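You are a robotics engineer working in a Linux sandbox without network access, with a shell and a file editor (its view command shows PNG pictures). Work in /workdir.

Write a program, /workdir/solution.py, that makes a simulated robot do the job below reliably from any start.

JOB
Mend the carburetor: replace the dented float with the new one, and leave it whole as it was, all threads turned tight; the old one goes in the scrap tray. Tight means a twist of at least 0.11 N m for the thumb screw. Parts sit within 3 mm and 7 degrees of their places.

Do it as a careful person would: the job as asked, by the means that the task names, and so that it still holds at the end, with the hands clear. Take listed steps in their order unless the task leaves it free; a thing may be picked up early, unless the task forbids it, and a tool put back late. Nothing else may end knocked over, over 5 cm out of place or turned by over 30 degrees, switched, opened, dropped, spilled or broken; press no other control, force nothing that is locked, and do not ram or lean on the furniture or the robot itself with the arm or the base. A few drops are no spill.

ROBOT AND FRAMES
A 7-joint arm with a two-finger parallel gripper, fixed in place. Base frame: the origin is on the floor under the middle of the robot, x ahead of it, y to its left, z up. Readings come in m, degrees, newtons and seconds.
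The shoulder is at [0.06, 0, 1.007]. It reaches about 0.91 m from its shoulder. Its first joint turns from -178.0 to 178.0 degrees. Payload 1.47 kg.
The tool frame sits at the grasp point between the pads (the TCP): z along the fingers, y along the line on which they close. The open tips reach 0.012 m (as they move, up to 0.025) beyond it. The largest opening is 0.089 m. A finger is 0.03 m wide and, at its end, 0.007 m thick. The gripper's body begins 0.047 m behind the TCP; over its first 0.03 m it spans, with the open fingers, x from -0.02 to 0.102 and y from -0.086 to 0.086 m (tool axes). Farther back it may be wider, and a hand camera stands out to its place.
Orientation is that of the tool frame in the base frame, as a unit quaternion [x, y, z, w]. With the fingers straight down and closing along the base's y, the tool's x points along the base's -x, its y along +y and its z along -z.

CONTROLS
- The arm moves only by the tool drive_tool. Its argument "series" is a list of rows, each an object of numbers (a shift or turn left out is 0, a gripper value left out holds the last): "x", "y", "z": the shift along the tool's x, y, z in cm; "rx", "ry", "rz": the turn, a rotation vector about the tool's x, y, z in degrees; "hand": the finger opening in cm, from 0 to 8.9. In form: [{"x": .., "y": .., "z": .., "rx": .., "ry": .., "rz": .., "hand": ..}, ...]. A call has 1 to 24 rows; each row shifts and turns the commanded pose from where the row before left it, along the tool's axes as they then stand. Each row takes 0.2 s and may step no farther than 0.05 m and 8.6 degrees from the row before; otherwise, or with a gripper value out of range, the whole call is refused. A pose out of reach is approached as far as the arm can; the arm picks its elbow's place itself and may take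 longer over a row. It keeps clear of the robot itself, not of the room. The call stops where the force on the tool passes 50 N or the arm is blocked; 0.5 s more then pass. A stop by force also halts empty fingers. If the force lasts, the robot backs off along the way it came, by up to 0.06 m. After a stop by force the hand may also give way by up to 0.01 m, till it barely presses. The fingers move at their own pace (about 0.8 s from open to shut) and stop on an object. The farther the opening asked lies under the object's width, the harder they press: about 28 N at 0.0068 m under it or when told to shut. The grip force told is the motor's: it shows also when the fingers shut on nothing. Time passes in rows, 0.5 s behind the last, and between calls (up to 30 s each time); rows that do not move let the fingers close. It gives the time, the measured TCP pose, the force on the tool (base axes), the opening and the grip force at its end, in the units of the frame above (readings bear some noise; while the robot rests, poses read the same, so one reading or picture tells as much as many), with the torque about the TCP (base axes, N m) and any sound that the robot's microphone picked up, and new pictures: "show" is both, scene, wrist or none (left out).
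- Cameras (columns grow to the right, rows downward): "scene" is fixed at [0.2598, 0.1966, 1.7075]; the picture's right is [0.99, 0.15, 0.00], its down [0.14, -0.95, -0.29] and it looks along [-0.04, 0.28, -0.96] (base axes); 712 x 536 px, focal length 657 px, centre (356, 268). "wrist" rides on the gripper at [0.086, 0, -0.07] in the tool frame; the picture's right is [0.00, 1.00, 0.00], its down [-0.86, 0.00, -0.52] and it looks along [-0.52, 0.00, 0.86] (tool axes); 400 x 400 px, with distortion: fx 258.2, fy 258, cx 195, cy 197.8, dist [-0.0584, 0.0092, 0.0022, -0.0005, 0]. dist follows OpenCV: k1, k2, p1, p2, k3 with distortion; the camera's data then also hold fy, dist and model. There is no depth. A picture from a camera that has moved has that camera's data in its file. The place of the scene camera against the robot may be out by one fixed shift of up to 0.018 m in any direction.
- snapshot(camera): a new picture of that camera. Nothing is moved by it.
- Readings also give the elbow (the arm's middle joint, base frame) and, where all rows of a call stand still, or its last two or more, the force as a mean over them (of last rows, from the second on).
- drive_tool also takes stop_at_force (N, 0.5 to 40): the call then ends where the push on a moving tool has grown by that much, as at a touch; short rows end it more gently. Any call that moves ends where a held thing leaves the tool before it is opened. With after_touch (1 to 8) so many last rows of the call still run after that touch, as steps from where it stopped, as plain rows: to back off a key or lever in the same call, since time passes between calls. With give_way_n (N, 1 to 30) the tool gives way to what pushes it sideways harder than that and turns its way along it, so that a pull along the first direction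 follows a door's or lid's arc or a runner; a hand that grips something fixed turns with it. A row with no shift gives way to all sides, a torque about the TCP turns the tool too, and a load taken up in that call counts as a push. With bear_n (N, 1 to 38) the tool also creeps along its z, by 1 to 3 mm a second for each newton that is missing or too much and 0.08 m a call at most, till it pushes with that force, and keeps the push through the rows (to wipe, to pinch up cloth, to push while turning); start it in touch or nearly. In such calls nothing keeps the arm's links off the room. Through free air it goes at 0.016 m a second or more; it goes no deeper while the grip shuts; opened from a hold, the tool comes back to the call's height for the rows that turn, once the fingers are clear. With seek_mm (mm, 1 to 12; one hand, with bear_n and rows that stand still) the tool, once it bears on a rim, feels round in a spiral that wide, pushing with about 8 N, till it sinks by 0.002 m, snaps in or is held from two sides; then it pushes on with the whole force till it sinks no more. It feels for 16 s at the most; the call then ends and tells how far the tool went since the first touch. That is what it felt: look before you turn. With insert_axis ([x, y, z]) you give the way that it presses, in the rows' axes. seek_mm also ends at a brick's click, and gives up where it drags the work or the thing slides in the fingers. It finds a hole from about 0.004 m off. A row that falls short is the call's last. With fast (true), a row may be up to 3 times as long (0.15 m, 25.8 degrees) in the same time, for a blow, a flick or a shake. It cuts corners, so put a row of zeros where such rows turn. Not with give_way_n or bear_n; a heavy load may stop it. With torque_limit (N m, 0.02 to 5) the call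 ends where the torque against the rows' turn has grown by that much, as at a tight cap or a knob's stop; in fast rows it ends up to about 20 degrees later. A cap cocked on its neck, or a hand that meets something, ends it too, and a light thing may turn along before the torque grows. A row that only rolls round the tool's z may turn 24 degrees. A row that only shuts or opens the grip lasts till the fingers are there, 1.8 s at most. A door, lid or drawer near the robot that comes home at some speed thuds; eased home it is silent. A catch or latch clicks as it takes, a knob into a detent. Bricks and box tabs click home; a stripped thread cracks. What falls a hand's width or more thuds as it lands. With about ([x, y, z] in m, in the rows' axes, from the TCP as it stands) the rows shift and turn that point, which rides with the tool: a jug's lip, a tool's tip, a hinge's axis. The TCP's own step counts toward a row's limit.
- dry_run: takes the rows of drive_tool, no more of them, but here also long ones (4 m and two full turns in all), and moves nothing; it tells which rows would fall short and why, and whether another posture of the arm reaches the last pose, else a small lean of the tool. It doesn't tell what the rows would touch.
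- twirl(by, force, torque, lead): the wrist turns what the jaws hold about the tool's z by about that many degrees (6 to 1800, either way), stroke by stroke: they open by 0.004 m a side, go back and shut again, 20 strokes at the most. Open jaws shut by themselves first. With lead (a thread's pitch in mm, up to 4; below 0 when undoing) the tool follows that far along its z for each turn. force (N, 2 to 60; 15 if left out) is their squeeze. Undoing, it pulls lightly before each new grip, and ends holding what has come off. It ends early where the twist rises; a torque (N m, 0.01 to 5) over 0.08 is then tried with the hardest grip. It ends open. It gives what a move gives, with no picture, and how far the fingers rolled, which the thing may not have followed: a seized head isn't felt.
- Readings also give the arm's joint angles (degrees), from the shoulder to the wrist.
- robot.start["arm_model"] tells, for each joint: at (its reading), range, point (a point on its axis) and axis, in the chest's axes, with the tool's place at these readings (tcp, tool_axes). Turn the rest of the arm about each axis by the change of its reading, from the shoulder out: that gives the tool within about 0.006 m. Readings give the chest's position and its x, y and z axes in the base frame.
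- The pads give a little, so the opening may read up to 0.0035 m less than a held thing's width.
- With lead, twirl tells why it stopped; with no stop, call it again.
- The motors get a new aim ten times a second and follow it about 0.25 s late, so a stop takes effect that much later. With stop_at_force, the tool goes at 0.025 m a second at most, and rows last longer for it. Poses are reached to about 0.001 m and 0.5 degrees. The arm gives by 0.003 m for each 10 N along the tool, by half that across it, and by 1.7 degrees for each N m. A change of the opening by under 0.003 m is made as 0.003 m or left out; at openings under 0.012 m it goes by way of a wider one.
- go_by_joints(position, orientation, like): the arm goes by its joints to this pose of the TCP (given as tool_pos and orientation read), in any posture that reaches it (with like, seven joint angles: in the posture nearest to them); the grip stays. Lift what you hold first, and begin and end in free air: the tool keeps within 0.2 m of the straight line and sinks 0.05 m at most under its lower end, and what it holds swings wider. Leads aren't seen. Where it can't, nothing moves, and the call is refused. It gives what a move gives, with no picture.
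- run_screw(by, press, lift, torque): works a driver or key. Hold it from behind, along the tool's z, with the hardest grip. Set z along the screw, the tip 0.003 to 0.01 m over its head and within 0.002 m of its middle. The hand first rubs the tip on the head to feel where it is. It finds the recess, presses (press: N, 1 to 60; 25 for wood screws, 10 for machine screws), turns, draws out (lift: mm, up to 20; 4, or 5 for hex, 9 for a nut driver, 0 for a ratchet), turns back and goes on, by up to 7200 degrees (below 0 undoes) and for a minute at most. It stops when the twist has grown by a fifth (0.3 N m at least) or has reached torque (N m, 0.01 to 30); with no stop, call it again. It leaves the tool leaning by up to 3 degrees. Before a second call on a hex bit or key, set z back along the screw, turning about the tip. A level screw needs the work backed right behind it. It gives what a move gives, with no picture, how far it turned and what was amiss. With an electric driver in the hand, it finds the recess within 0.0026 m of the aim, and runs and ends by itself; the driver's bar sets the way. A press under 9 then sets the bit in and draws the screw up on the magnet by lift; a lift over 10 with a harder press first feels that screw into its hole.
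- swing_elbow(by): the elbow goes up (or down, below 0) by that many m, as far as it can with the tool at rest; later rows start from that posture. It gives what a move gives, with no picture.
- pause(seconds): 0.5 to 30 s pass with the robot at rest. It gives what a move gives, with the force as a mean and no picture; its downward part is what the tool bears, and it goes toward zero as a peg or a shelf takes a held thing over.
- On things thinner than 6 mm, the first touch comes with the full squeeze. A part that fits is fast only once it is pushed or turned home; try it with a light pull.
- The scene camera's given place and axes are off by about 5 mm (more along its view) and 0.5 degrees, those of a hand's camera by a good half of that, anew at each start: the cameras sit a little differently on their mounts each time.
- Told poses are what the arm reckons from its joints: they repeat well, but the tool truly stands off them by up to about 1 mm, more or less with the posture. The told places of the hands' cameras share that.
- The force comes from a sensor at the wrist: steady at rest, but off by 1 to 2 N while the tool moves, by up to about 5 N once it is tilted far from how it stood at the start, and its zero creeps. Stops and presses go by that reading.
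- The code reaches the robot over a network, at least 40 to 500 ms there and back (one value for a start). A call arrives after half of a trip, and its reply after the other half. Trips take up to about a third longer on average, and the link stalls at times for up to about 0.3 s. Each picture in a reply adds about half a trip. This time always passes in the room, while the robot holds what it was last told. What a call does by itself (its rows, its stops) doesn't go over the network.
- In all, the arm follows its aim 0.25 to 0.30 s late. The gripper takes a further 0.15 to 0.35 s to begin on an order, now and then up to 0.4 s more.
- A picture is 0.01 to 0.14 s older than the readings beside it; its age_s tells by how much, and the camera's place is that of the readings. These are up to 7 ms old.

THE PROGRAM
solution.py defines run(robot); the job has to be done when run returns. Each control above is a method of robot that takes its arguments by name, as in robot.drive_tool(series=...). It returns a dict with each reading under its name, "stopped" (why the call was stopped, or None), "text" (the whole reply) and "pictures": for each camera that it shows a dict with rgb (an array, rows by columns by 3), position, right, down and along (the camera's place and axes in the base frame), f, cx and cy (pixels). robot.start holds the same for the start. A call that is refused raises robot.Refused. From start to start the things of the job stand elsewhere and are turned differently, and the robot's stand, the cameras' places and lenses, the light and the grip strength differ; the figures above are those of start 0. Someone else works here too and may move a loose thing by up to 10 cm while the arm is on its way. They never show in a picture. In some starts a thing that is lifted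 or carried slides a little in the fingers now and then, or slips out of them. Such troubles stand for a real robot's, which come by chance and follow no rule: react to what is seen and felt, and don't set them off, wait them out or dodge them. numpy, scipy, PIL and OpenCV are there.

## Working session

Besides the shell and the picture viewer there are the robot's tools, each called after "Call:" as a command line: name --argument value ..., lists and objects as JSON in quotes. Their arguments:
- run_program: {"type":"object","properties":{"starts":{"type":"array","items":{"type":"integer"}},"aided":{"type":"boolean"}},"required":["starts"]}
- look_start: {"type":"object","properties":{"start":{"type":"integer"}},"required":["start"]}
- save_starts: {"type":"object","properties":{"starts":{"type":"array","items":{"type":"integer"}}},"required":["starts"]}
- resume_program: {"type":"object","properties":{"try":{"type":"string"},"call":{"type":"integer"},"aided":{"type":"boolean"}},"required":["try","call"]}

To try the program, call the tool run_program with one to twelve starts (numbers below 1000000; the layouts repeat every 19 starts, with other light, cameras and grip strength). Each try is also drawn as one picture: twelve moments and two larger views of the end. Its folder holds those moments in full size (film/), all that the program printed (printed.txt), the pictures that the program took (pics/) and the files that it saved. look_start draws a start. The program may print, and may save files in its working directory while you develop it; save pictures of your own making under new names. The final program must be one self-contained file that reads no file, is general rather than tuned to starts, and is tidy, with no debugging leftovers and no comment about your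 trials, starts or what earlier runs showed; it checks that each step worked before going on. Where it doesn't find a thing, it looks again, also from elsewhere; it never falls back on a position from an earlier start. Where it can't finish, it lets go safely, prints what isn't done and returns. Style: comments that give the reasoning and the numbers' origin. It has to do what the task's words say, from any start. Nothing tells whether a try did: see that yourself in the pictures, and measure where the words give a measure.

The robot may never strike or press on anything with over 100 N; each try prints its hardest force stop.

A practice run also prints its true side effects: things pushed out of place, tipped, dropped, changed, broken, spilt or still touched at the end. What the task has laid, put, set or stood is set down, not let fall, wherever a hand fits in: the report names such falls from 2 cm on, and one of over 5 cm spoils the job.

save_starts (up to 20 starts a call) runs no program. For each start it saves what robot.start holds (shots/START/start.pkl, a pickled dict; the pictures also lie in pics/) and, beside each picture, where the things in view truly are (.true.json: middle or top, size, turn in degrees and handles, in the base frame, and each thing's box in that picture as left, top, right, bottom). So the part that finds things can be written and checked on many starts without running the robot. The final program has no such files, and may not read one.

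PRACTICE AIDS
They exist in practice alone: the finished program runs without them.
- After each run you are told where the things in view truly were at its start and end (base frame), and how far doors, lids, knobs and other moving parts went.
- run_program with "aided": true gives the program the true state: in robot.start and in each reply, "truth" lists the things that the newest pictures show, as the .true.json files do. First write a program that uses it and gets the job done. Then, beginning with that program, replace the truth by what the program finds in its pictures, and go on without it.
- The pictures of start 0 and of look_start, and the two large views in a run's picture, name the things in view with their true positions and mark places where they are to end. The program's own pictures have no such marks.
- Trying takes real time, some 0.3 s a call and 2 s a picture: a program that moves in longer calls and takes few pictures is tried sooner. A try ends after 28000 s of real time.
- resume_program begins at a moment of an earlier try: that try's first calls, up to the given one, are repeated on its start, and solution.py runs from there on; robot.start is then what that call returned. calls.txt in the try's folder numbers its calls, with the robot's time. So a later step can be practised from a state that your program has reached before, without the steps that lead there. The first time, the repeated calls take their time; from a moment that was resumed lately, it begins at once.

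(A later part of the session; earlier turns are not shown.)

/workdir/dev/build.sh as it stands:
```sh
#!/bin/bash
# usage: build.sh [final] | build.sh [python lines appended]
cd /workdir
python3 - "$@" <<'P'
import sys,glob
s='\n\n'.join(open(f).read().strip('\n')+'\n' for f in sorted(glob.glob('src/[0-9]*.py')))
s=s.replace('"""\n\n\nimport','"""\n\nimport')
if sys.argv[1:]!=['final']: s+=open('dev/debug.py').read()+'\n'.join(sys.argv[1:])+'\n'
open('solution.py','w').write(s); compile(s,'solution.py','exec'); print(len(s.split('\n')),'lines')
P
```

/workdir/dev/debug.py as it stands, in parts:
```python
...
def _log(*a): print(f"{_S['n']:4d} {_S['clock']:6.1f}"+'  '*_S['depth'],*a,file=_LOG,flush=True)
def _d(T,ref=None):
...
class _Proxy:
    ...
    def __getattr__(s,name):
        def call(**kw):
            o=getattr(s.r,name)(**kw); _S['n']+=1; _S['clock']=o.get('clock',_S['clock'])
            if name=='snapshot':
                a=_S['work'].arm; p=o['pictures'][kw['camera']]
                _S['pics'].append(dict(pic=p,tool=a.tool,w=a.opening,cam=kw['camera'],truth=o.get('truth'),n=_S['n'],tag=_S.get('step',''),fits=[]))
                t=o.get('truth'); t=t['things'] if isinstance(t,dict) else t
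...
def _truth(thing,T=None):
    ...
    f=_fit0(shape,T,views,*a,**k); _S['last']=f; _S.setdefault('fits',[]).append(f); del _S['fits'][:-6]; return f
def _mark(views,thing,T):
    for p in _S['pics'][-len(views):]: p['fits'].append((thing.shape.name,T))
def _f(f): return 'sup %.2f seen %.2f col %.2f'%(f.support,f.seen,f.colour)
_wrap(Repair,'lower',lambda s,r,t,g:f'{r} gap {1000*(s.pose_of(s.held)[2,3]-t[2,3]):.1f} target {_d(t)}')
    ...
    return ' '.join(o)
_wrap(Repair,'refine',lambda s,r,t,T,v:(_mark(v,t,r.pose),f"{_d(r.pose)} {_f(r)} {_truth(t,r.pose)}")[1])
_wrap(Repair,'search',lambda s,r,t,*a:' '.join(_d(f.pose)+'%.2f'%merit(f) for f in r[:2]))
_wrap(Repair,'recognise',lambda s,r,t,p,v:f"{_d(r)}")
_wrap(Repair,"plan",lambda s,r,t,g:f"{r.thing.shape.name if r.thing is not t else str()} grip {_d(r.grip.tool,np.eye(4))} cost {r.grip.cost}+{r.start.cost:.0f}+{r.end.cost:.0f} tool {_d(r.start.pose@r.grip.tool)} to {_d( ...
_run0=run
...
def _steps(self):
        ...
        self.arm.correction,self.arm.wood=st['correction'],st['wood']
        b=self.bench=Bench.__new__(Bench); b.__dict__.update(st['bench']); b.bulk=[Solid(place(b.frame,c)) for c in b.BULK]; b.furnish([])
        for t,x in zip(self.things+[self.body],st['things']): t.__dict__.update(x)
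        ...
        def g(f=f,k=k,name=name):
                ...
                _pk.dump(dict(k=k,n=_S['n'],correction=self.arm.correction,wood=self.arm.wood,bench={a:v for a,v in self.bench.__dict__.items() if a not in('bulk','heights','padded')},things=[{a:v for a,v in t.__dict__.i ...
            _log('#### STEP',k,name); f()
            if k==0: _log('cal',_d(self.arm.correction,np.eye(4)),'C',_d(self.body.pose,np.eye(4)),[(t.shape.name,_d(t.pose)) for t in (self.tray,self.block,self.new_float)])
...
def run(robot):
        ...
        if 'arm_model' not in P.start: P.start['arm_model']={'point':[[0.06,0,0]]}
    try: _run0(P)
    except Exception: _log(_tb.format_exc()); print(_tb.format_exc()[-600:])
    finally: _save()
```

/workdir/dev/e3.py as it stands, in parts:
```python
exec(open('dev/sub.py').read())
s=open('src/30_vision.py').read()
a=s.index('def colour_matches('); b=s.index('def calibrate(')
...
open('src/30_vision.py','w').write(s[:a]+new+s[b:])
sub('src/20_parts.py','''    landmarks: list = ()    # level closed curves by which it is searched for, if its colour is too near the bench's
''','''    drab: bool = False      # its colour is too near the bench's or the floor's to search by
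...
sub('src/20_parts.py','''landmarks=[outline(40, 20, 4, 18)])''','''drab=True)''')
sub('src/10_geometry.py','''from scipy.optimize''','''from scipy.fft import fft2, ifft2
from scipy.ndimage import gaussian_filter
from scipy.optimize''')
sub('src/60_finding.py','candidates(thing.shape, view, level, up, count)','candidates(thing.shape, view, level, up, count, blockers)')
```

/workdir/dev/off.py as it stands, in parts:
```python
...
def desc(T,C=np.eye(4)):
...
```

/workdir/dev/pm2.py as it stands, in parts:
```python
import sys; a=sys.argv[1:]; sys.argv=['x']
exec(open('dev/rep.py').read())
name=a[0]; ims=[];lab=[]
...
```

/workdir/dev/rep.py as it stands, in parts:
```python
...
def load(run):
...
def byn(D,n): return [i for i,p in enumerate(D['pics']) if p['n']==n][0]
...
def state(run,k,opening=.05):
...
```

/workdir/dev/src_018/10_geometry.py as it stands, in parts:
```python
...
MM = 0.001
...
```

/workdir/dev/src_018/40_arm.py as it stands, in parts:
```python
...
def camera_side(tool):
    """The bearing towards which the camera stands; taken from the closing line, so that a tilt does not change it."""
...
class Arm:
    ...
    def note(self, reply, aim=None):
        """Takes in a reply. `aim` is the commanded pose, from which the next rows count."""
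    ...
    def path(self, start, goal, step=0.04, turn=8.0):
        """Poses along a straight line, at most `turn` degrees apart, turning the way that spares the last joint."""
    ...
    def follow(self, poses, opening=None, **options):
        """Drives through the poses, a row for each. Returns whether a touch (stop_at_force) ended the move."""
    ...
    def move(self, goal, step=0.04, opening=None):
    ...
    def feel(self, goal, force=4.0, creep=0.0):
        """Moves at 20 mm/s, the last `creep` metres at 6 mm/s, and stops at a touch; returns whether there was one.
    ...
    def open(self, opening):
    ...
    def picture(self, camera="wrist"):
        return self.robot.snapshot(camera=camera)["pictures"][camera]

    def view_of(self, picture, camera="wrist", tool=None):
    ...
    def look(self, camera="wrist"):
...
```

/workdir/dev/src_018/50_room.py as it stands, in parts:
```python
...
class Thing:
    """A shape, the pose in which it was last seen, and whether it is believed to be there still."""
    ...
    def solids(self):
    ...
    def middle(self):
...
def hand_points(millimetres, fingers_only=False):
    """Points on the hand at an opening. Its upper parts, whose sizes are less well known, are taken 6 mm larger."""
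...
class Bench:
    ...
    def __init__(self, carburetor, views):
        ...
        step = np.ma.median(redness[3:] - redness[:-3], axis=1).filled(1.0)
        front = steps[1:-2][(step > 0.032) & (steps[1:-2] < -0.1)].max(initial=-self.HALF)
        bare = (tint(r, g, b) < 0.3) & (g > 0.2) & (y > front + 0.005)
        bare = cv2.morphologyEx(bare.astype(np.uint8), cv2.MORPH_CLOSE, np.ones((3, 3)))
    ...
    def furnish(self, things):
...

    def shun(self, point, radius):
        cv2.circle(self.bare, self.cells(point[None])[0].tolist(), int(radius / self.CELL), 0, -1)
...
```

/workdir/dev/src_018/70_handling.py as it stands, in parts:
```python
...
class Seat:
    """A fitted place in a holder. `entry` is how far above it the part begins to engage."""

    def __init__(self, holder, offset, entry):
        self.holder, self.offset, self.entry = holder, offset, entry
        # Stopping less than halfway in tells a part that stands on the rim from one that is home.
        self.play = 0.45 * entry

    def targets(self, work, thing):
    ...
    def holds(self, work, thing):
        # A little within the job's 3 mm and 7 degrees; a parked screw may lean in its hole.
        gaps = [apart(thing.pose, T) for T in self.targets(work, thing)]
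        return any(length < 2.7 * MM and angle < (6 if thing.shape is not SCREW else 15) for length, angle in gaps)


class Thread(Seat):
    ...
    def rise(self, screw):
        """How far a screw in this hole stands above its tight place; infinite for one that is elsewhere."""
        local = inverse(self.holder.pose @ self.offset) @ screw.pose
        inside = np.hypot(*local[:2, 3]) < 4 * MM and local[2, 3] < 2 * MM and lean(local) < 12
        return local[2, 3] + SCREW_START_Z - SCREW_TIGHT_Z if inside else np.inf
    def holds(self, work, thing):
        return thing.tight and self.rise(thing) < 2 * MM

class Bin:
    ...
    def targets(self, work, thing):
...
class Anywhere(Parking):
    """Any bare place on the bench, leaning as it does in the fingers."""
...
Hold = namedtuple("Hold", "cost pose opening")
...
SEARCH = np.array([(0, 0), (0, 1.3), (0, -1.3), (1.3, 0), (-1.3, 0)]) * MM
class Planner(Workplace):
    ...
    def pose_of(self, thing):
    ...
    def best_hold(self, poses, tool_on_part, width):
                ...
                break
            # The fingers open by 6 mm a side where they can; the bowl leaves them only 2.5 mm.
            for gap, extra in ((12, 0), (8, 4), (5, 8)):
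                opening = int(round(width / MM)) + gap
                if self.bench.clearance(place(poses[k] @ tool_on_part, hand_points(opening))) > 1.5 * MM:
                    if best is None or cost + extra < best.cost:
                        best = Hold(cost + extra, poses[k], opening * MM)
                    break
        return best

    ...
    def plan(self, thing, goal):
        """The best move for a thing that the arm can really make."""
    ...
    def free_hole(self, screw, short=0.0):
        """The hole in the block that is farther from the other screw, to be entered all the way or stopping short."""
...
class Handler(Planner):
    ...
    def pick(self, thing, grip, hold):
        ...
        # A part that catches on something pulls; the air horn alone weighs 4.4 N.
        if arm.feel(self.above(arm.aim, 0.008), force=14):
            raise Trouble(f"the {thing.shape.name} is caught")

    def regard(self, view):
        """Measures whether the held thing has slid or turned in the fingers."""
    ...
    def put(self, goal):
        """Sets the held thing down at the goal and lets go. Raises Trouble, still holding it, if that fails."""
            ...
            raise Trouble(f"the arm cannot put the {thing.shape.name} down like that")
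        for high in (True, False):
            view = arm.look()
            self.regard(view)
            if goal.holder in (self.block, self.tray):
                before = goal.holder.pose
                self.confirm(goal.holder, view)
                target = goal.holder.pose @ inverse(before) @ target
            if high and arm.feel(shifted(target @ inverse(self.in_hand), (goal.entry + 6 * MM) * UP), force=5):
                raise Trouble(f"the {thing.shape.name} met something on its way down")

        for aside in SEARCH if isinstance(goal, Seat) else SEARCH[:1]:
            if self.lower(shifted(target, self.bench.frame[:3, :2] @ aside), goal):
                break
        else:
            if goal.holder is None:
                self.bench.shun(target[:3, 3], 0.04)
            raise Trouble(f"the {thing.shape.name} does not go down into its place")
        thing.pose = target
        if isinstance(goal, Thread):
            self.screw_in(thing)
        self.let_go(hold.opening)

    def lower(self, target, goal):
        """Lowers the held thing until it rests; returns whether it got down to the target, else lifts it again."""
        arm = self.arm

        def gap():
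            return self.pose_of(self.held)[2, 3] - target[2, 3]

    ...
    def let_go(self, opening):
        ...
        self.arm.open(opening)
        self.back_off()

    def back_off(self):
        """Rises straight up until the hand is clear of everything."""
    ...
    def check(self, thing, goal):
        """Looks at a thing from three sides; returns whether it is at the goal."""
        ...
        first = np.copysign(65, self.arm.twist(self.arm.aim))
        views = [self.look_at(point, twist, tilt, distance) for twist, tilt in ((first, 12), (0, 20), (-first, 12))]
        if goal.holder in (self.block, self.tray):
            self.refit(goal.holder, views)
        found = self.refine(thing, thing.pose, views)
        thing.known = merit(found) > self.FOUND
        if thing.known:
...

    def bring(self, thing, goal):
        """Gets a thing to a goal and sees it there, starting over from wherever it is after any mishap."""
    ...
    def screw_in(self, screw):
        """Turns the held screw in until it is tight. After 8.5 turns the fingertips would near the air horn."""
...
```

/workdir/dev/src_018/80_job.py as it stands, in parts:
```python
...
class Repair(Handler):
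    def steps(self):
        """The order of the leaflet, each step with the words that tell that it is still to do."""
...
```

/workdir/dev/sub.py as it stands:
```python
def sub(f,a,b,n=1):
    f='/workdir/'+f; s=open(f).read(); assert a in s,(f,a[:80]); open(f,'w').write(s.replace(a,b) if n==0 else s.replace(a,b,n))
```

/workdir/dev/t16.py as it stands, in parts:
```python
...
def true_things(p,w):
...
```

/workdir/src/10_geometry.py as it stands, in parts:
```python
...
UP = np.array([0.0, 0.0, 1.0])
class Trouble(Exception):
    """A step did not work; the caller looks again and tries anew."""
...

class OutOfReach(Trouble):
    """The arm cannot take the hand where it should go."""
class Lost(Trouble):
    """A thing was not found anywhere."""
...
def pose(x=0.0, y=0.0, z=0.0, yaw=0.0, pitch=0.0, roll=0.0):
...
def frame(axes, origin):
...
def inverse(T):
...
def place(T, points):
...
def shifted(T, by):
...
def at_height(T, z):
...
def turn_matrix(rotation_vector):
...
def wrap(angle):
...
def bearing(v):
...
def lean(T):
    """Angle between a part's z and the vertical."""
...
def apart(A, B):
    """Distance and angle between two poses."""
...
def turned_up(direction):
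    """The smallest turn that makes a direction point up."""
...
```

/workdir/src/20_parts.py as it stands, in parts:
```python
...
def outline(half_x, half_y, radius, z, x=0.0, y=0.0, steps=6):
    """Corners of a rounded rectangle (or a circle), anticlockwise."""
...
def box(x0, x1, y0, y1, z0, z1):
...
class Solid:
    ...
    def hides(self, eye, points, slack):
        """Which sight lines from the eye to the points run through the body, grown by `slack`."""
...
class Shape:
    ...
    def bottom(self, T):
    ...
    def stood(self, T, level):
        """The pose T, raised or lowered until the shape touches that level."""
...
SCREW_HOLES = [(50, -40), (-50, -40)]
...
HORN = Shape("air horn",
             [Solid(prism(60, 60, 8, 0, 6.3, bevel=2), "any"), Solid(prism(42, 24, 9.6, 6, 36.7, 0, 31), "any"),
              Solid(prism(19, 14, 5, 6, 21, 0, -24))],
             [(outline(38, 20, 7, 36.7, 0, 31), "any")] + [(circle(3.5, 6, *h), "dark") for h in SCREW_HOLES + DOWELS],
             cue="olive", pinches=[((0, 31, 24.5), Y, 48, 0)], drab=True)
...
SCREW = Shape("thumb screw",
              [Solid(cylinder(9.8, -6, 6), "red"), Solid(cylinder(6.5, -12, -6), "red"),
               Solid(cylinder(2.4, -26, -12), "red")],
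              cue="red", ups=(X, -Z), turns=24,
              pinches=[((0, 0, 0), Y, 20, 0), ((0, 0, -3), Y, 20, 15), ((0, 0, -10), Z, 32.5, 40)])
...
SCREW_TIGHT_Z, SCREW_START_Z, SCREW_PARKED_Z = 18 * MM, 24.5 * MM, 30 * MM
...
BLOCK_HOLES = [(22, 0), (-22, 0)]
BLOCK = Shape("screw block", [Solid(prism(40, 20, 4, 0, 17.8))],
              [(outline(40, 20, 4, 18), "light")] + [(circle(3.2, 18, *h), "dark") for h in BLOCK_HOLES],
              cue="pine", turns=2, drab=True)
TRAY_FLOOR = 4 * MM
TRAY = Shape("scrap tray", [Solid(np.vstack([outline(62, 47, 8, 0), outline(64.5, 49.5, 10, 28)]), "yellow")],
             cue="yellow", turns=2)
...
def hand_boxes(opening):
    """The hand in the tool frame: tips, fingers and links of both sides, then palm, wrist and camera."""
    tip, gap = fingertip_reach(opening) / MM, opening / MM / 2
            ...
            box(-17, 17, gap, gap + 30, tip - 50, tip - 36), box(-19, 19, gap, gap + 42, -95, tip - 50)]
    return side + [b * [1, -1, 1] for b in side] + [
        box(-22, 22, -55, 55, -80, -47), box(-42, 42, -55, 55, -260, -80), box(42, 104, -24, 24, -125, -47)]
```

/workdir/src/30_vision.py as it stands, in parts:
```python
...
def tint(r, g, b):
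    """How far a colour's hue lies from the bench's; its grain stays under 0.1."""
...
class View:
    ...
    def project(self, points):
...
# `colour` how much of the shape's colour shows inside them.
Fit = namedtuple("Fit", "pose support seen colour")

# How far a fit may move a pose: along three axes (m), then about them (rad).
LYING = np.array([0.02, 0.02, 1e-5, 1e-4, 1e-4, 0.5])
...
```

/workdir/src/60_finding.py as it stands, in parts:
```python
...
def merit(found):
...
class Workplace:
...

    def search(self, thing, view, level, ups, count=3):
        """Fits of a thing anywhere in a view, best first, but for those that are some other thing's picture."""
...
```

```bash
cd /workdir && cat > dev/e4.py <<'P'
exec(open('dev/sub.py').read())
# settled pictures
sub('src/40_arm.py','''        return self.robot.snapshot(camera=camera)["pictures"][camera]
''','''        """Taken after a row of rest: it is older than the pose told with it, so the arm must have stopped swaying."""
        self.note(self.robot.drive_tool(series=[{"x": 0.0}], show=camera), self.aim)
        return self.reply["pictures"][camera]
''')
sub('dev/debug.py','''            if name=='snapshot':
                a=_S['work'].arm; p=o['pictures'][kw['camera']]
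                _S['pics'].append(dict(pic=p,tool=a.tool,w=a.opening,cam=kw['camera'],''','''            if 'show' in kw:
                p=o['pictures'][kw['show']]
                _S['pics'].append(dict(pic=p,tool=frame(Rotation.from_quat(o['orientation']).as_matrix(),o['tool_pos']),w=o['grip_width'],cam=kw['show'],''')
# round wrist
sub('src/20_parts.py','''    """The hand in the tool frame: tips, fingers and links of both sides, then palm, wrist and camera."""''',
'''    """The hand in the tool frame: tips, fingers and links of both sides, then palm, camera, and the round wrist."""''')
sub('src/20_parts.py','''    return side + [b * [1, -1, 1] for b in side] + [
        box(-22, 22, -55, 55, -80, -47), box(-42, 42, -55, 55, -260, -80), box(42, 104, -24, 24, -125, -47)]''',
'''    wrist = [box(-x, x, -y, y, -260, -80) for x, y in ((40, 14), (33, 25), (25, 33), (14, 40))]
    body = [box(-22, 22, -55, 55, -140, -47), box(42, 104, -24, 24, -125, -47)]
    return side + [b * [1, -1, 1] for b in side] + body + wrist''')
sub('src/20_parts.py','outline(62, 47, 8, 0), outline(64.5, 49.5, 10, 28)','outline(61, 46, 8, 0), outline(63.5, 48.5, 10, 28)')

s=open('src/60_finding.py').read()
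a=s.index('    def search(self')
s=s[:a]+'''    def screw_places(self):
        """The poses in which a screw stands in a hole: tight, on its thread's start, or in the block."""
        holes = [(self.body, hole, z) for hole in SCREW_HOLES for z in (SCREW_TIGHT_Z, SCREW_START_Z)]
        holes += [(self.block, hole, SCREW_PARKED_Z) for hole in BLOCK_HOLES if self.block.pose is not None]
        return [holder.pose @ pose(*np.array(hole) * MM, z) for holder, hole, z in holes]

    def search(self, thing, view, level, ups, count=3):
        """Fits of a thing anywhere in a view, best first, but for those that are some other thing's picture."""
        shape, blockers = thing.shape, self.blockers(thing)
        # The screws look like each other, and pieces of the air horn and the tray like a brass float.
        alike = (HORN, TRAY) if thing is self.new_float else (shape,)
        taken = [solid for other in self.others(thing) if other.known and other.shape in alike
                 for solid in other.solids()]

        def mistaken(T):
            sight = view.eye + 2 * (T[None, :3, 3] - view.eye)
            return any(solid.hides(view.eye, sight, 1 * MM)[0] for solid in taken)

        starts = [T for up in ups for T in candidates(shape, view, level, up, count, blockers)]
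        starts += ([] if thing.pose is None else [thing.pose]) + (self.screw_places() if shape is SCREW else [])
        fits = [fit(shape, T, [view], reaches=(6, 4, 2.5), blockers=blockers) for T in starts if not mistaken(T)]
        return sorted((found for found in fits if not mistaken(found.pose)), key=merit, reverse=True)

    def recognise(self, thing, point, views):
        """The best fit of a thing near a point, whichever way up and at whatever height it lies."""
        shape, blockers, eye = thing.shape, self.blockers(thing), views[0].eye
        fits = [NO_FIT]
        for up in list(shape.ups) + ([Z] if shape is SCREW else []):
            level = point[2] - np.ptp(place(turned_up(up), shape.points)[:, 2]) / 2
            for rough in self.search(thing, views[0], max(level, self.bench.z), [up], 2)[:3]:
                # One view gives the sight line to it; the others tell how far along that line it is.
                ray = rough.pose[:3, 3] - eye
                lifts = self.bench.z + np.arange(0, 0.15, 0.006) - shape.bottom(rough.pose)
                tries = [shifted(rough.pose, ray * lift / ray[2]) for lift in lifts]
                for T in (rough.pose, tries[0], max(tries, key=lambda T: colour_seen(shape, T, views))):
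                    fits.append(fit(shape, T, views, LEVEL, blockers=blockers))
        best = max(fits, key=merit)
        return self.refine(thing, best.pose, views) if merit(best) > 0.15 else best

    def refine(self, thing, T, views):
        """Fits a thing as resting flat where it would; as raised or leaning only if the pictures clearly say so."""
        shape, blockers = thing.shape, self.blockers(thing)
        free = fit(shape, T, views, LEVEL, blockers=blockers)
        holes = [S for S in self.screw_places() if shape is SCREW and lean(T) < 20
                 and np.hypot(*(S - free.pose)[:2, 3]) < 4 * MM and abs((S - free.pose)[2, 3]) < 10 * MM]
        rests = holes or [S for S in (T, shape.stood(free.pose, self.bench.z)) if abs((S - free.pose)[2, 3]) < 8 * MM
                          and (S is not T or thing.known)]
        best = max([fit(shape, S, views, blockers=blockers) for S in rests] + [NO_FIT], key=merit)
        if merit(free) > merit(best) + 0.1 and shape.pinches:
            best = free
        # A hole holds a screw upright, and too little of it shows there to measure a lean.
        if holes and merit(best) > self.FOUND or not shape.pinches:
            return best
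        tips = [0] if merit(best) > 0.75 else [0, 20, -20, 40, -40]
        heading = bearing(free.pose[:3, 2] if shape is SCREW else free.pose[:3, 0])
        starts = [frame(turn_matrix(np.radians(tip) * pose(yaw=heading)[:3, axis]) @ free.pose[:3, :3], free.pose[:3, 3])
                  for tip in tips for axis in ((0, 1) if tip else (0,))]
        leaning = max((fit(shape, S, views, LOOSE, blockers=blockers) for S in starts), key=merit)
        return leaning if merit(leaning) > max(merit(free), merit(best)) + 0.1 else best

    def hints(self, thing):
        """Points at which a thing may be: where it was last, then what views of the whole bench suggest."""
        if thing.pose is not None:
            yield thing.middle()
        last = self.bench.frame[:3, 3] if thing.pose is None else thing.pose[:3, 3]
        looks = [(last, 0, 28)] + [(place(self.bench.frame, (x, y, 0)), twist, tilt) for x, y, twist, tilt in [
            (0.17, -0.05, 0, 28), (-0.17, -0.05, 0, 28), (0, 0.05, 0, 10), (0.1, 0, 110, 0), (-0.1, 0, -110, 0)]]
        levels = [self.bench.z] + ([self.bench.frame[2, 3] - 0.01] if thing.shape.pinches else [])
        for point, twist, tilt in looks:
            try:
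                view = self.look_at(np.r_[point[:2], self.bench.z], twist, tilt, 0.38)
            except OutOfReach:
                continue
            fits = [found for level in levels for found in self.search(thing, view, level, thing.shape.ups[:2])]
            offered = []
            for found in sorted(fits, key=merit, reverse=True):
                pixel = view.project(found.pose[:3, 3])
                new = all(np.linalg.norm(pixel - p) > 15 for p in offered)
                if merit(found) > 0.35 and new and len(offered) < 2 and self.bench.covers(found.pose[:3, 3]):
                    offered.append(pixel)
                    yield Thing(thing.shape, found.pose).middle()

    def inspect(self, thing, point):
        """Looks for a thing near a point, and from three sides if there is a sign of it; returns the best fit."""
        distance = 0.19 + np.ptp(thing.shape.points, axis=0).max() / 2
        views = [self.look_at(point, 0, 25, distance)]
        glimpse = self.search(thing, views[0], max(point[2] - 0.01, self.bench.z), thing.shape.ups[:2], 2)
        if not glimpse or merit(glimpse[0]) < 0.3:
            return NO_FIT
        point = Thing(thing.shape, glimpse[0].pose).middle()
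        for twist in (75, -75):
            with suppress(OutOfReach):
                views.append(self.look_at(point, twist, 5, distance))
        return self.recognise(thing, point, views) if len(views) > 1 else NO_FIT

    def locate(self, thing):
        """Finds out where a thing is and how it lies, looking farther afield until it is found."""
        thing.known, best = False, NO_FIT
        for point in self.hints(thing):
            with suppress(OutOfReach):
                best = max(best, self.inspect(thing, point), key=merit)
            # Straight rims match other edges by chance, so more is asked of them before the search ends early.
            if merit(best) > (0.75 if thing.shape.rims else self.FOUND):
                break
        if merit(best) < self.FOUND:
            raise Lost(f"the {thing.shape.name} was not found")
        thing.pose, thing.known = best.pose, True
'''
open('src/60_finding.py','w').write(s)
sub('src/30_vision.py','''Fit = namedtuple("Fit", "pose support seen colour")
''','''Fit = namedtuple("Fit", "pose support seen colour")
NO_FIT = Fit(None, 0.0, 0.0, 0.0)
''')
sub('src/50_room.py','''    def shun(self''','''    def covers(self, point):
        """Whether a point lies over the part of the bench that things can have got to."""
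        x, y, _ = place(self.local, point)
        return abs(x) < self.SIDE + 0.1 and self.front - 0.02 < y < 0.35

    def shun(self''')
sub('src/50_room.py','''        front = steps[1:-2][(step > 0.032) & (steps[1:-2] < -0.1)].max(initial=-self.HALF)
        bare = (tint(r, g, b) < 0.3) & (g > 0.2) & (y > front + 0.005)''','''        self.front = steps[1:-2][(step > 0.032) & (steps[1:-2] < -0.1)].max(initial=-self.HALF)
        bare = (tint(r, g, b) < 0.3) & (g > 0.2) & (y > self.front + 0.005)''')
sub('dev/rep.py',"b.__dict__.update(st['bench']);","b.front=-.214; b.__dict__.update(st['bench']);")
sub('dev/debug.py',"b.__dict__.update(st['bench']);","b.front=-.214; b.__dict__.update(st['bench']);")
sub('dev/debug.py','''lambda s,r,t,p,v:f"{_d(r)}")''','''lambda s,r,t,p,v:f"{_d(r.pose)} {merit(r):.2f}")''')
sub('dev/debug.py','''def _mark(views,thing,T):
    for p in''','''def _mark(views,thing,T):
    if T is not None:
      for p in''')
P
python3 dev/e4.py; python3 - <<'P'
import pickle,glob,numpy as np
for f in sorted(glob.glob('/workdir/runs/018_*/state1.pkl')):
    b=pickle.load(open(f,'rb'))['bench']['bare']; print(np.flatnonzero(b[:,300:700].any(axis=1))[0]-500,end=' ')
P
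```

```text
-204 -204 -208 -204 -208 -208 -208 -208 -204 -208 -204 -208 
```

```bash
cd /workdir && cat > dev/e5.py <<'P'
exec(open('dev/sub.py').read())
s=open('src/60_finding.py').read()
a=s.index('    def refine(self'); b=s.index('    def hints(self')
s=s[:a]+'''    def refine(self, thing, T, views, expected=()):
        """Fits a thing as resting flat where it should or could; as raised or leaning if the views clearly say so."""
        shape, blockers = thing.shape, self.blockers(thing)
        if not shape.pinches:
            return fit(shape, shape.stood(T, self.bench.z), views, blockers=blockers)
        free = fit(shape, T, views, LEVEL, blockers=blockers)

        def near(poses):
            gaps = [(S - free.pose)[:3, 3] for S in poses]
            return [S for S, gap in zip(poses, gaps) if np.hypot(*gap[:2]) < 5 * MM and abs(gap[2]) < 10 * MM]

        holes = near(self.screw_places()) if shape is SCREW and lean(T) < 20 else []
        rests = holes or near([*expected, shape.stood(free.pose, self.bench.z)])
        best = max([NO_FIT] + [fit(shape, S, views, blockers=blockers) for S in rests], key=merit)
        best = free if merit(free) > merit(best) + 0.1 else best
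        # A hole holds a screw upright, and too little of it shows there to measure a lean.
        if holes and merit(best) > self.FOUND:
            return best
        heading = pose(yaw=bearing(free.pose[:3, 2] if shape is SCREW else free.pose[:3, 0]))[:3, :3]
        tips = [np.radians(tip) * axis for tip in (20, -20, 40, -40) for axis in heading.T[:2] if merit(best) < 0.8]
        starts = [free.pose] + [frame(turn_matrix(tip) @ free.pose[:3, :3], free.pose[:3, 3]) for tip in tips]
        leaning = max((fit(shape, S, views, LOOSE, blockers=blockers) for S in starts), key=merit)
        return leaning if merit(leaning) > max(merit(free), merit(best)) + 0.1 else best

'''+s[b:]
open('src/60_finding.py','w').write(s)
H='src/70_handling.py'
sub(H,'''    """A fitted place in a holder. `entry` is how far above it the part begins to engage."""

    def __init__(self, holder, offset, entry):
        self.holder, self.offset, self.entry = holder, offset, entry
        # Stopping less than halfway in tells a part that stands on the rim from one that is home.
        self.play = 0.45 * entry
''','''    """A fitted place in a holder. `entry` is how far above it the part begins to engage."""

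    def __init__(self, holder, offset, entry):
        self.holder, self.offset, self.entry = holder, offset, entry
        # Stopping less than halfway in tells a part that stands on the rim from one that is home.
        self.play = min(0.45 * entry, 4 * MM)
''')
sub(H,'''        # A little within the job's 3 mm and 7 degrees; a parked screw may lean in its hole.
        gaps = [apart(thing.pose, T) for T in self.targets(work, thing)]
        return any(length < 2.7 * MM and angle < (6 if thing.shape is not SCREW else 15) for length, angle in gaps)
''','''        # A little within the job's 3 mm and 7 degrees. Heights are seen less surely, and have been felt.
        gaps = [((thing.pose - T)[:3, 3], apart(thing.pose, T)[1]) for T in self.targets(work, thing)]
        return any(np.hypot(*gap[:2]) < 2.8 * MM and abs(gap[2]) < self.play
                   and (angle < 6 or thing.shape is SCREW and angle < 15) for gap, angle in gaps)
''')
sub(H,'''        return thing.tight and self.rise(thing) < 2 * MM''','''        return thing.tight and self.rise(thing) < self.play''')
sub(H,'''        inside = np.hypot(*local[:2, 3]) < 4 * MM and local[2, 3] < 2 * MM and lean(local) < 12''',
      '''        inside = np.hypot(*local[:2, 3]) < 4 * MM and local[2, 3] < 3 * MM and lean(local) < 20''')
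sub(H,'''            # The fingers open by 6 mm a side where they can; the bowl leaves them only 2.5 mm.
            for gap, extra in ((12, 0), (8, 4), (5, 8)):
                opening = int(round(width / MM)) + gap
                if self.bench.clearance(place(poses[k] @ tool_on_part, hand_points(opening))) > 1.5 * MM:
                    if best is None or cost + extra < best.cost:
                        best = Hold(cost + extra, poses[k], opening * MM)
                    break
''','''            # The fingers open by 6 mm a side where they can. The bowl leaves them only 2.5 mm, and that only in
            # its middle, so a part that is seen a little off there is taken as if it were not.
            for gap, aside, extra in ((12, 0, 0), (8, 0, 4), (5, 0, 8), (5, 1.5, 30), (5, -1.5, 30)):
                opening = int(round(width / MM)) + gap
                T = shifted(poses[k], aside * MM * (poses[k] @ tool_on_part)[:3, 1])
                if self.bench.clearance(place(T @ tool_on_part, hand_points(opening))) > 1.5 * MM:
                    if best is None or cost + extra < best.cost:
                        best = Hold(cost + extra, T, opening * MM)
                    break
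''')
sub(H,'''        if arm.feel(self.above(arm.aim, 0.008), force=14):
            raise Trouble(f"the {thing.shape.name} is caught")
''','''        taken_at = arm.aim
        if arm.feel(self.above(arm.aim, 0.008), force=14):
            arm.feel(taken_at, force=14)
            thing.known = False
            self.let_go(hold.opening)
            raise Trouble(f"the {thing.shape.name} is caught")
''')
sub(H,'''        found = self.refine(thing, thing.pose, views)
''','''        found = self.refine(thing, thing.pose, views, [thing.pose])
''')
sub(H,'''        for high in (True, False):
            view = arm.look()
            self.regard(view)
            if goal.holder in (self.block, self.tray):
                before = goal.holder.pose
                self.confirm(goal.holder, view)
                target = goal.holder.pose @ inverse(before) @ target
            if high and arm.feel(shifted(target @ inverse(self.in_hand), (goal.entry + 6 * MM) * UP), force=5):
                raise Trouble(f"the {thing.shape.name} met something on its way down")

        for aside in SEARCH if isinstance(goal, Seat) else SEARCH[:1]:
            if self.lower(shifted(target, self.bench.frame[:3, :2] @ aside), goal):
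                break
        else:
            if goal.holder is None:
                self.bench.shun(target[:3, 3], 0.04)
            raise Trouble(f"the {thing.shape.name} does not go down into its place")
''','''        target = self.take_aim(target, goal)
        if arm.feel(shifted(target @ inverse(self.in_hand), (goal.entry + 6 * MM) * UP), force=5):
            self.distrust(goal, target)
            raise Stuck(f"the {thing.shape.name} met something on its way down")
        for aside in SEARCH if isinstance(goal, Seat) else SEARCH[:1]:
            target = self.take_aim(target, goal)
            if self.lower(shifted(target, self.bench.frame[:3, :2] @ aside), goal):
                break
        else:
            self.distrust(goal, target)
            raise Stuck(f"the {thing.shape.name} does not go down into its place")
''')
sub(H,'''    def lower(self, target, goal):''','''    def take_aim(self, target, goal):
        """Looks at the held thing and at a loose holder, which may have shifted; returns the target as it now lies."""
        view = self.arm.look()
        self.regard(view)
        if goal.holder not in (self.block, self.tray):
            return target
        before = goal.holder.pose
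        self.confirm(goal.holder, view)
        return goal.holder.pose @ inverse(before) @ target

    def distrust(self, goal, target):
        """After a failure to put something there, a place on the bench is given up, a loose holder measured anew."""
        if goal.holder is None:
            self.bench.shun(target[:3, 3], 0.04)
        elif goal.holder is not self.body:
            goal.holder.known = False

    def lower(self, target, goal):''')
a=open(H).read(); i=a.index('    def bring(self'); j=a.index('        self.back_off()\n        if isinstance(trouble, OutOfReach)')
open(H,'w').write(a[:i]+'''    def find_again(self, thing):
        """Locates a thing, and what stood or stands close by it: that may have been moved with it, or knocked."""
        nearby = [] if thing.pose is None else self.neighbours(thing)
        self.locate(thing)
        for other in dict.fromkeys(nearby + self.neighbours(thing)):
            with suppress(Lost):
                self.locate(other)

    def bring(self, thing, goal):
        """Gets a thing to a goal and sees it there, starting over from wherever it is after any mishap."""
        trouble, moved, place_to, failures = None, thing, goal, 0
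        self.unreachable = []
        for _ in range(16):
            try:
                if trouble:
                    self.recover(trouble)
                    trouble = None
                for holder in {goal.holder, place_to.holder} & {self.block, self.tray}:
                    if not holder.known:
                        self.locate(holder)
                if self.held is None:
                    if not thing.known:
                        self.find_again(thing)
                        if goal.holds(self, thing):
                            return
                    moved, grip, hold, _, place_to = self.plan(thing, goal)
                    self.pick(moved, grip, hold)
                self.put(place_to)
                if moved is not thing:
                    self.locate(moved)
                elif place_to is not goal:
                    thing.known = False
                elif self.check(thing, goal):
                    return
            except Lost:
                raise
            except Trouble as error:
                trouble, failures = error, failures + isinstance(error, Stuck)
                # Twice stuck in one grip, the part may not sit in the fingers as believed: it is taken up afresh.
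                if isinstance(error, Cramped) or failures == 2:
                    place_to = self.free_hole(thing) if isinstance(place_to, Thread) else Anywhere()
                    failures = 0
        raise trouble or Trouble(f"the {thing.shape.name} does not stay in place")

    def recover(self, trouble):
        """Brings the hand and what is known of the held thing into a state from which to start over."""
        if self.held and not self.arm.held_width:
            # It is first looked for on whatever lies straight below.
            thing, T = self.held, self.pose_of(self.held)
            self.bench.furnish(self.others())
            thing.pose = shifted(T, -max(self.bench.clearance(T[None, :3, 3]) - 0.01, 0.0) * UP)
            thing.known, self.held = False, None
'''+a[j:])
sub('src/10_geometry.py','''class OutOfReach(Trouble):''','''class Stuck(Trouble):
    """The part does not go down into its place."""


class OutOfReach(Trouble):''')
sub('dev/debug.py',"lambda s,r,t,T,v:(_mark(v,t,r.pose),f\"{_d(r.pose)} {_f(r)} {_truth(t,r.pose)}\")[1])","lambda s,r,t,T,v,*a:(_mark(v,t,r.pose),f\"{_d(r.pose)} {_f(r)} {_truth(t,r.pose)}\")[1])")
P
python3 dev/e5.py && cat >> dev/debug.py <<'P'
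# ---- fault injection: DROPS={step name fragment or number: share of the carry}; chosen by the start's clock-free hash
DROPS=None
def _plan_faults(robot):
    import zlib
    rng=np.random.default_rng(zlib.crc32(robot.start['pictures']['scene']['rgb'].tobytes())+FAULT_SEED)
    steps=rng.choice(DROPS,size=min(N_DROPS,len(DROPS)),replace=False) if DROPS else []
    _S['drops']={int(k):rng.uniform(0.05,1) for k in steps}; _log('faults',_S['drops'])
FAULT_SEED=0; N_DROPS=2
_travel0=Repair.travel
def _travel(self,goal):
    k=_S.get('k')
    if self.held and k in _S.get('drops',{}) and _S['step'].startswith('put'):
        u=_S['drops'].pop(k); arm=self.arm; self.bench.furnish(self.others())
        level=max(arm.aim[2,3],goal[2,3]); level+=max(0.012-min(self.clearance(T) for T in arm.path(at_height(arm.aim,level),at_height(goal,level),0.012)),0)
        arm.move(at_height(arm.aim,level),0.025)
        P=arm.path(arm.aim,at_height(goal,level),0.025); P=P[:max(1,int(round(u*len(P))))]
        while len(P)>20: arm.follow(P[:10]); P=P[10:]
        rows=arm.rows(P); w=arm.held_width; rows[max(len(rows)-3,0)]['hand']=float(100*(w+0.012))
        _log('INJECT drop',self.held.shape.name,u); arm.robot.drive_tool(series=rows)
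        arm.note(arm.robot.drive_tool(series=[{'hand':0.0}]),P[-1])
    return _travel0(self,goal)
Repair.travel=_travel
P
python3 - <<'P'
exec(open('/workdir/dev/sub.py').read())
sub('dev/debug.py',"            _log('#### STEP',k,name); f()","            _S['k']=k; _log('#### STEP',k,name); f()")
sub('dev/debug.py',"    try: _run0(P)\n","    _plan_faults(robot)\n    try: _run0(P)\n")
P
cat > dev/t17.py <<'P'
# replays refine on the three-view looks of earlier runs, against truth
import sys,time,warnings,re,os; warnings.simplefilter('ignore'); args=sys.argv[1:]; sys.argv=['x']
exec(open('dev/t16.py').read().split('def job')[0].split("sys.argv=['x']")[1])
def job(run):
    D,V=load(run); out=[]; k=0; cnt=0
    for l in open(f'runs/{run}/log.txt'):
        if '#### STEP' in l: k=int(l.split()[4])
        m=re.search(r'^ *(\d+) .*= refine ([a-z ]+?) \[',l)
        if not m or m[2] not in args[1].split(','): continue
        cnt+=1
        if cnt>9: break
        i=byn(D,int(m[1])); p=D['pics'][i]; w=state(run,k); vs=V[i-2:i+1]; est=[T for a,T in p['fits'] if a==m[2]][-1]
        tt=true_things(p,w); c=[x for x in tt if x[0].name==m[2]]
        if not c: continue
        sh,T,t=min(c,key=lambda x:np.linalg.norm(x[1][:3,3]-est[:3,3]))
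        th=min([x for x in w.things if x.shape is sh],key=lambda x:0)
        for x in w.things:
            x.known=False
            if x is not w.block: x.pose=None
        for s2,T2,t2 in tt:
            if T2 is not T and t2['tilt']<3:
                x=[x for x in w.things if x.shape is s2 and x is not th and not x.known]
                if x: x[0].pose=T2; x[0].known=True
        if np.linalg.norm(np.array(t['centre'])-est[:3,3])>.03: continue
        t0=time.process_time(); f=w.recognise(th,np.array(t['centre']),vs)
        e=(Thing(sh,f.pose).middle()-t['centre'])*1000 if f.pose is not None else np.full(3,99)
        out.append((run[9:],int(m[1]),m[2],e.round(1),round(lean(f.pose)) if f.pose is not None else -1,t['tilt'],round(merit(f),2),round(time.process_time()-t0)))
    return out
if __name__=='__main__':
    with Pool(2) as p: R=sum(p.map(job,[os.path.basename(r) for r in sorted(glob.glob('runs/'+args[0]))],1),[])
    bad=[r for r in R if np.linalg.norm(r[3])>3 or abs(r[4]-r[5])>6 or r[6]<.55]
    print(len(R),'bad',len(bad),'merit',np.percentile([r[6] for r in R],[0,10,50]),'cpu',np.mean([r[7] for r in R]))
    for r in bad: print(*r)
P
OMP_NUM_THREADS=1 timeout 570 python3 dev/t17.py "018_start1[578]" "thumb screw"
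```

```text
17 bad 5 merit [0.63 0.64 0.66] cpu 4.294117647058823
15 169 thumb screw [-0.5  1.6 -2.6] 0 0 0.63 4
18 68 thumb screw [-0.5  0.5 -6.8] 0 0 0.7 4
18 200 thumb screw [-1.3  1.3 -6.7] 0 0 0.65 4
18 241 thumb screw [-2.8 -2.7 -0.6] 90 93 0.84 4
18 296 thumb screw [-91.4  55.6  -8.5] 90 0 0.85 4
```

```bash
cd /workdir && cat > dev/t18.py <<'P'
import sys,warnings; warnings.simplefilter('ignore'); args=sys.argv[1:]; sys.argv=['x']
exec(open('dev/t16.py').read().split('def job')[0].split("sys.argv=['x']")[1])
run='018_start18'; D,V=load(run); w=state(run,1); C=w.bench.frame; print(desc(D['correction']))
for p,v in zip(D['pics'],V):
    if not 50<p['n']<215: continue
    for sh,T,t in true_things(p,w):
        if sh is BLOCK:
            f=fit(BLOCK,T,[v])
            if f.seen>.7 and f.support>.7: print(p['n'],p['tag'][:12],'age',p['pic']['age_s'],'side %.0f'%wrap(camera_side(p['tool'])-bearing(C[:3,0])),((f.pose-T)[:3,3]@C[:3,:3]*1000).round(1))
P
python3 dev/t18.py | head -32; grep "cal " runs/018_start*/log.txt | cut -c1-110; grep "^ *6[0-8] " runs/018_start18/log.txt | cut -c1-140
```

```text
[-0.07  0.45 -1.85  0.02  0.05 -0.18]
53 put Seat age 0.124 side 90 [0.7 1.2 0. ]
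55 put Seat age 0.1 side 90 [0.5 1.2 0. ]
62 check thumb  age 0.124 side 149 [1.9 1.5 0. ]
65 check thumb  age 0.119 side 83 [-0.8  1.7  0. ]
68 check thumb  age 0.105 side 19 [2.  1.2 0. ]
75 locate thumb age 0.108 side 84 [0.2 0.4 0. ]
78 locate thumb age 0.12 side 84 [0.2 1.4 0. ]
81 locate thumb age 0.118 side 84 [0.7 1.9 0. ]
94 locate thumb age 0.093 side 83 [1.1 1.1 0. ]
97 locate thumb age 0.125 side 84 [ 0.4  1.3 -0. ]
100 locate thumb age 0.123 side 84 [0.8 1.9 0. ]
113 locate thumb age 0.115 side 84 [0.8 1.1 0. ]
116 locate thumb age 0.097 side 84 [0.2 2.1 0. ]
119 locate thumb age 0.098 side 85 [0.5 1.1 0. ]
125 locate thumb age 0.123 side 102 [2.4 1.1 0. ]
128 locate thumb age 0.125 side 82 [0.7 1.2 0. ]
153 locate thumb age 0.117 side 84 [0.1 1.8 0. ]
156 locate thumb age 0.117 side 159 [-0.   1.9  0. ]
159 locate thumb age 0.105 side 8 [0.8 1.1 0. ]
181 put Seat age 0.11 side 90 [ 0.   1.8 -0. ]
194 check thumb  age 0.103 side 153 [-0.5  1.4  0. ]
197 check thumb  age 0.098 side 88 [-1.9  1.5  0. ]
200 check thumb  age 0.094 side 23 [0.7 1.  0. ]
213 put Seat age 0.104 side 89 [1.2 1.1 0. ]
runs/018_start10/log.txt:  21   32.9 cal [-1.7 1.0 -7.1 | 0.1 0.3 0.2] C [467.4 229.8 836.3 | -89.6 -0.0 0.0] 
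runs/018_start11/log.txt:  21   34.2 cal [0.1 -0.8 3.0 | -0.0 0.1 -0.2] C [237.0 562.6 835.5 | -45.0 0.0 0.0] 
runs/018_start12/log.txt:  21   27.0 cal [2.0 1.3 0.5 | 0.2 0.4 0.2] C [343.0 456.8 833.8 | -45.0 -0.0 0.0] [(
runs/018_start13/log.txt:  21   25.6 cal [0.7 2.6 2.8 | 0.1 0.1 0.1] C [378.4 350.8 834.5 | -45.4 0.0 0.0] [('
runs/018_start14/log.txt:  21   30.1 cal [0.2 -0.5 0.7 | -0.1 -0.1 0.2] C [378.0 351.8 836.1 | -44.8 0.0 0.0] 
runs/018_start15/log.txt:  21   26.5 cal [2.4 -1.4 3.9 | -0.1 0.4 -0.2] C [466.2 -118.9 834.6 | -89.9 0.0 0.0]
runs/018_start16/log.txt:  21   28.5 cal [1.0 -1.1 -2.3 | -0.1 -0.1 -0.3] C [465.5 80.0 834.4 | -89.9 -0.0 0.0
runs/018_start17/log.txt:  21   31.4 cal [-0.3 -1.1 8.0 | -0.2 0.4 -0.2] C [343.8 387.1 835.7 | -45.1 0.0 0.0]
runs/018_start18/log.txt:  21   24.2 cal [-0.1 0.4 -1.8 | 0.0 0.0 -0.2] C [344.4 457.4 835.5 | -45.1 -0.0 0.0]
runs/018_start7/log.txt:  21   36.6 cal [-2.1 0.2 0.4 | -0.0 0.3 -0.1] C [378.2 352.1 835.4 | -45.0 0.0 0.0] [
runs/018_start8/log.txt:  21   33.4 cal [-1.3 0.9 -2.7 | -0.3 0.2 -0.1] C [616.2 279.1 835.5 | -90.0 -0.0 0.0]
runs/018_start9/log.txt:  21   25.1 cal [0.6 1.5 5.1 | -0.2 -0.1 -0.4] C [466.0 29.5 834.5 | -89.7 0.0 0.0] [(
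  61  256.9     drive 9  [202.4 87.9 -15.0 | 148.7 -12.3 179.8] F [0.1, 0.4, -0.6] w 0.0316 J7 -56.4  
  62  256.9     PIC 17
  64  259.6     drive 10  [190.0 71.0 -17.9 | 83.4 -19.9 -179.8] F [-0.3, -0.1, -0.1] w 0.0316 J7 15.3  
  65  259.6     PIC 18
  67  262.3     drive 10  [180.7 90.2 -14.8 | 18.8 -11.9 -179.8] F [-0.5, 0.2, -0.2] w 0.0316 J7 78.8  
  68  262.3     PIC 19
  68  262.3     = refit screw block True [171.5 94.5 -115.0 | -179.9 -0.0 0.0] sup 0.80 seen 0.83 col 1.00 TRUTH-est [-1.9 -1.5 -0.4] yaw 0 
  68  262.3     = refine thumb screw [190.7 93.6 -92.2 | -100.9 -0.0 -0.0] sup 0.68 seen 0.61 col 0.94 TRUTH-est [0.8 0.1 6.7] yaw -91 tilt 
```

```bash
cd /workdir && cat > dev/e6.py <<'P'
exec(open('dev/sub.py').read())
H='src/70_handling.py'
sub(H,'''        if isinstance(goal, Thread):
            self.screw_in(thing)
''','''        if isinstance(goal, Thread):
            # A screw that has slid or turned in the fingers is gripped anew where it stands.
            true_grip = frame(target[:3, :3], np.r_[self.pose_of(thing)[:2, 3], target[2, 3]]) @ inverse(self.as_taken)
            length, angle = apart(arm.tool, true_grip)
            if length > 3 * MM or angle > 4:
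                self.held = None
                arm.open(hold.opening)
                arm.feel(true_grip)
            self.screw_in(thing)
''')
sub(H,'''        views = [self.look_at(point, twist, tilt, distance) for twist, tilt in ((first, 12), (0, 20), (-first, 12))]
''','''        # Slanting views tell heights best, but a float lies deep in the bowl or the tray.
        tilt = 12 if thing in (self.old_float, self.new_float) else 0
        views = [self.look_at(point, twist, tilt + more, distance) for twist, more in ((first, 0), (0, 10), (-first, 0))]
''')
P
python3 dev/e6.py && dev/build.sh "DROPS=[1,2,3,4,5,6,7,8,9,10]"
```

```text
2010 lines
```

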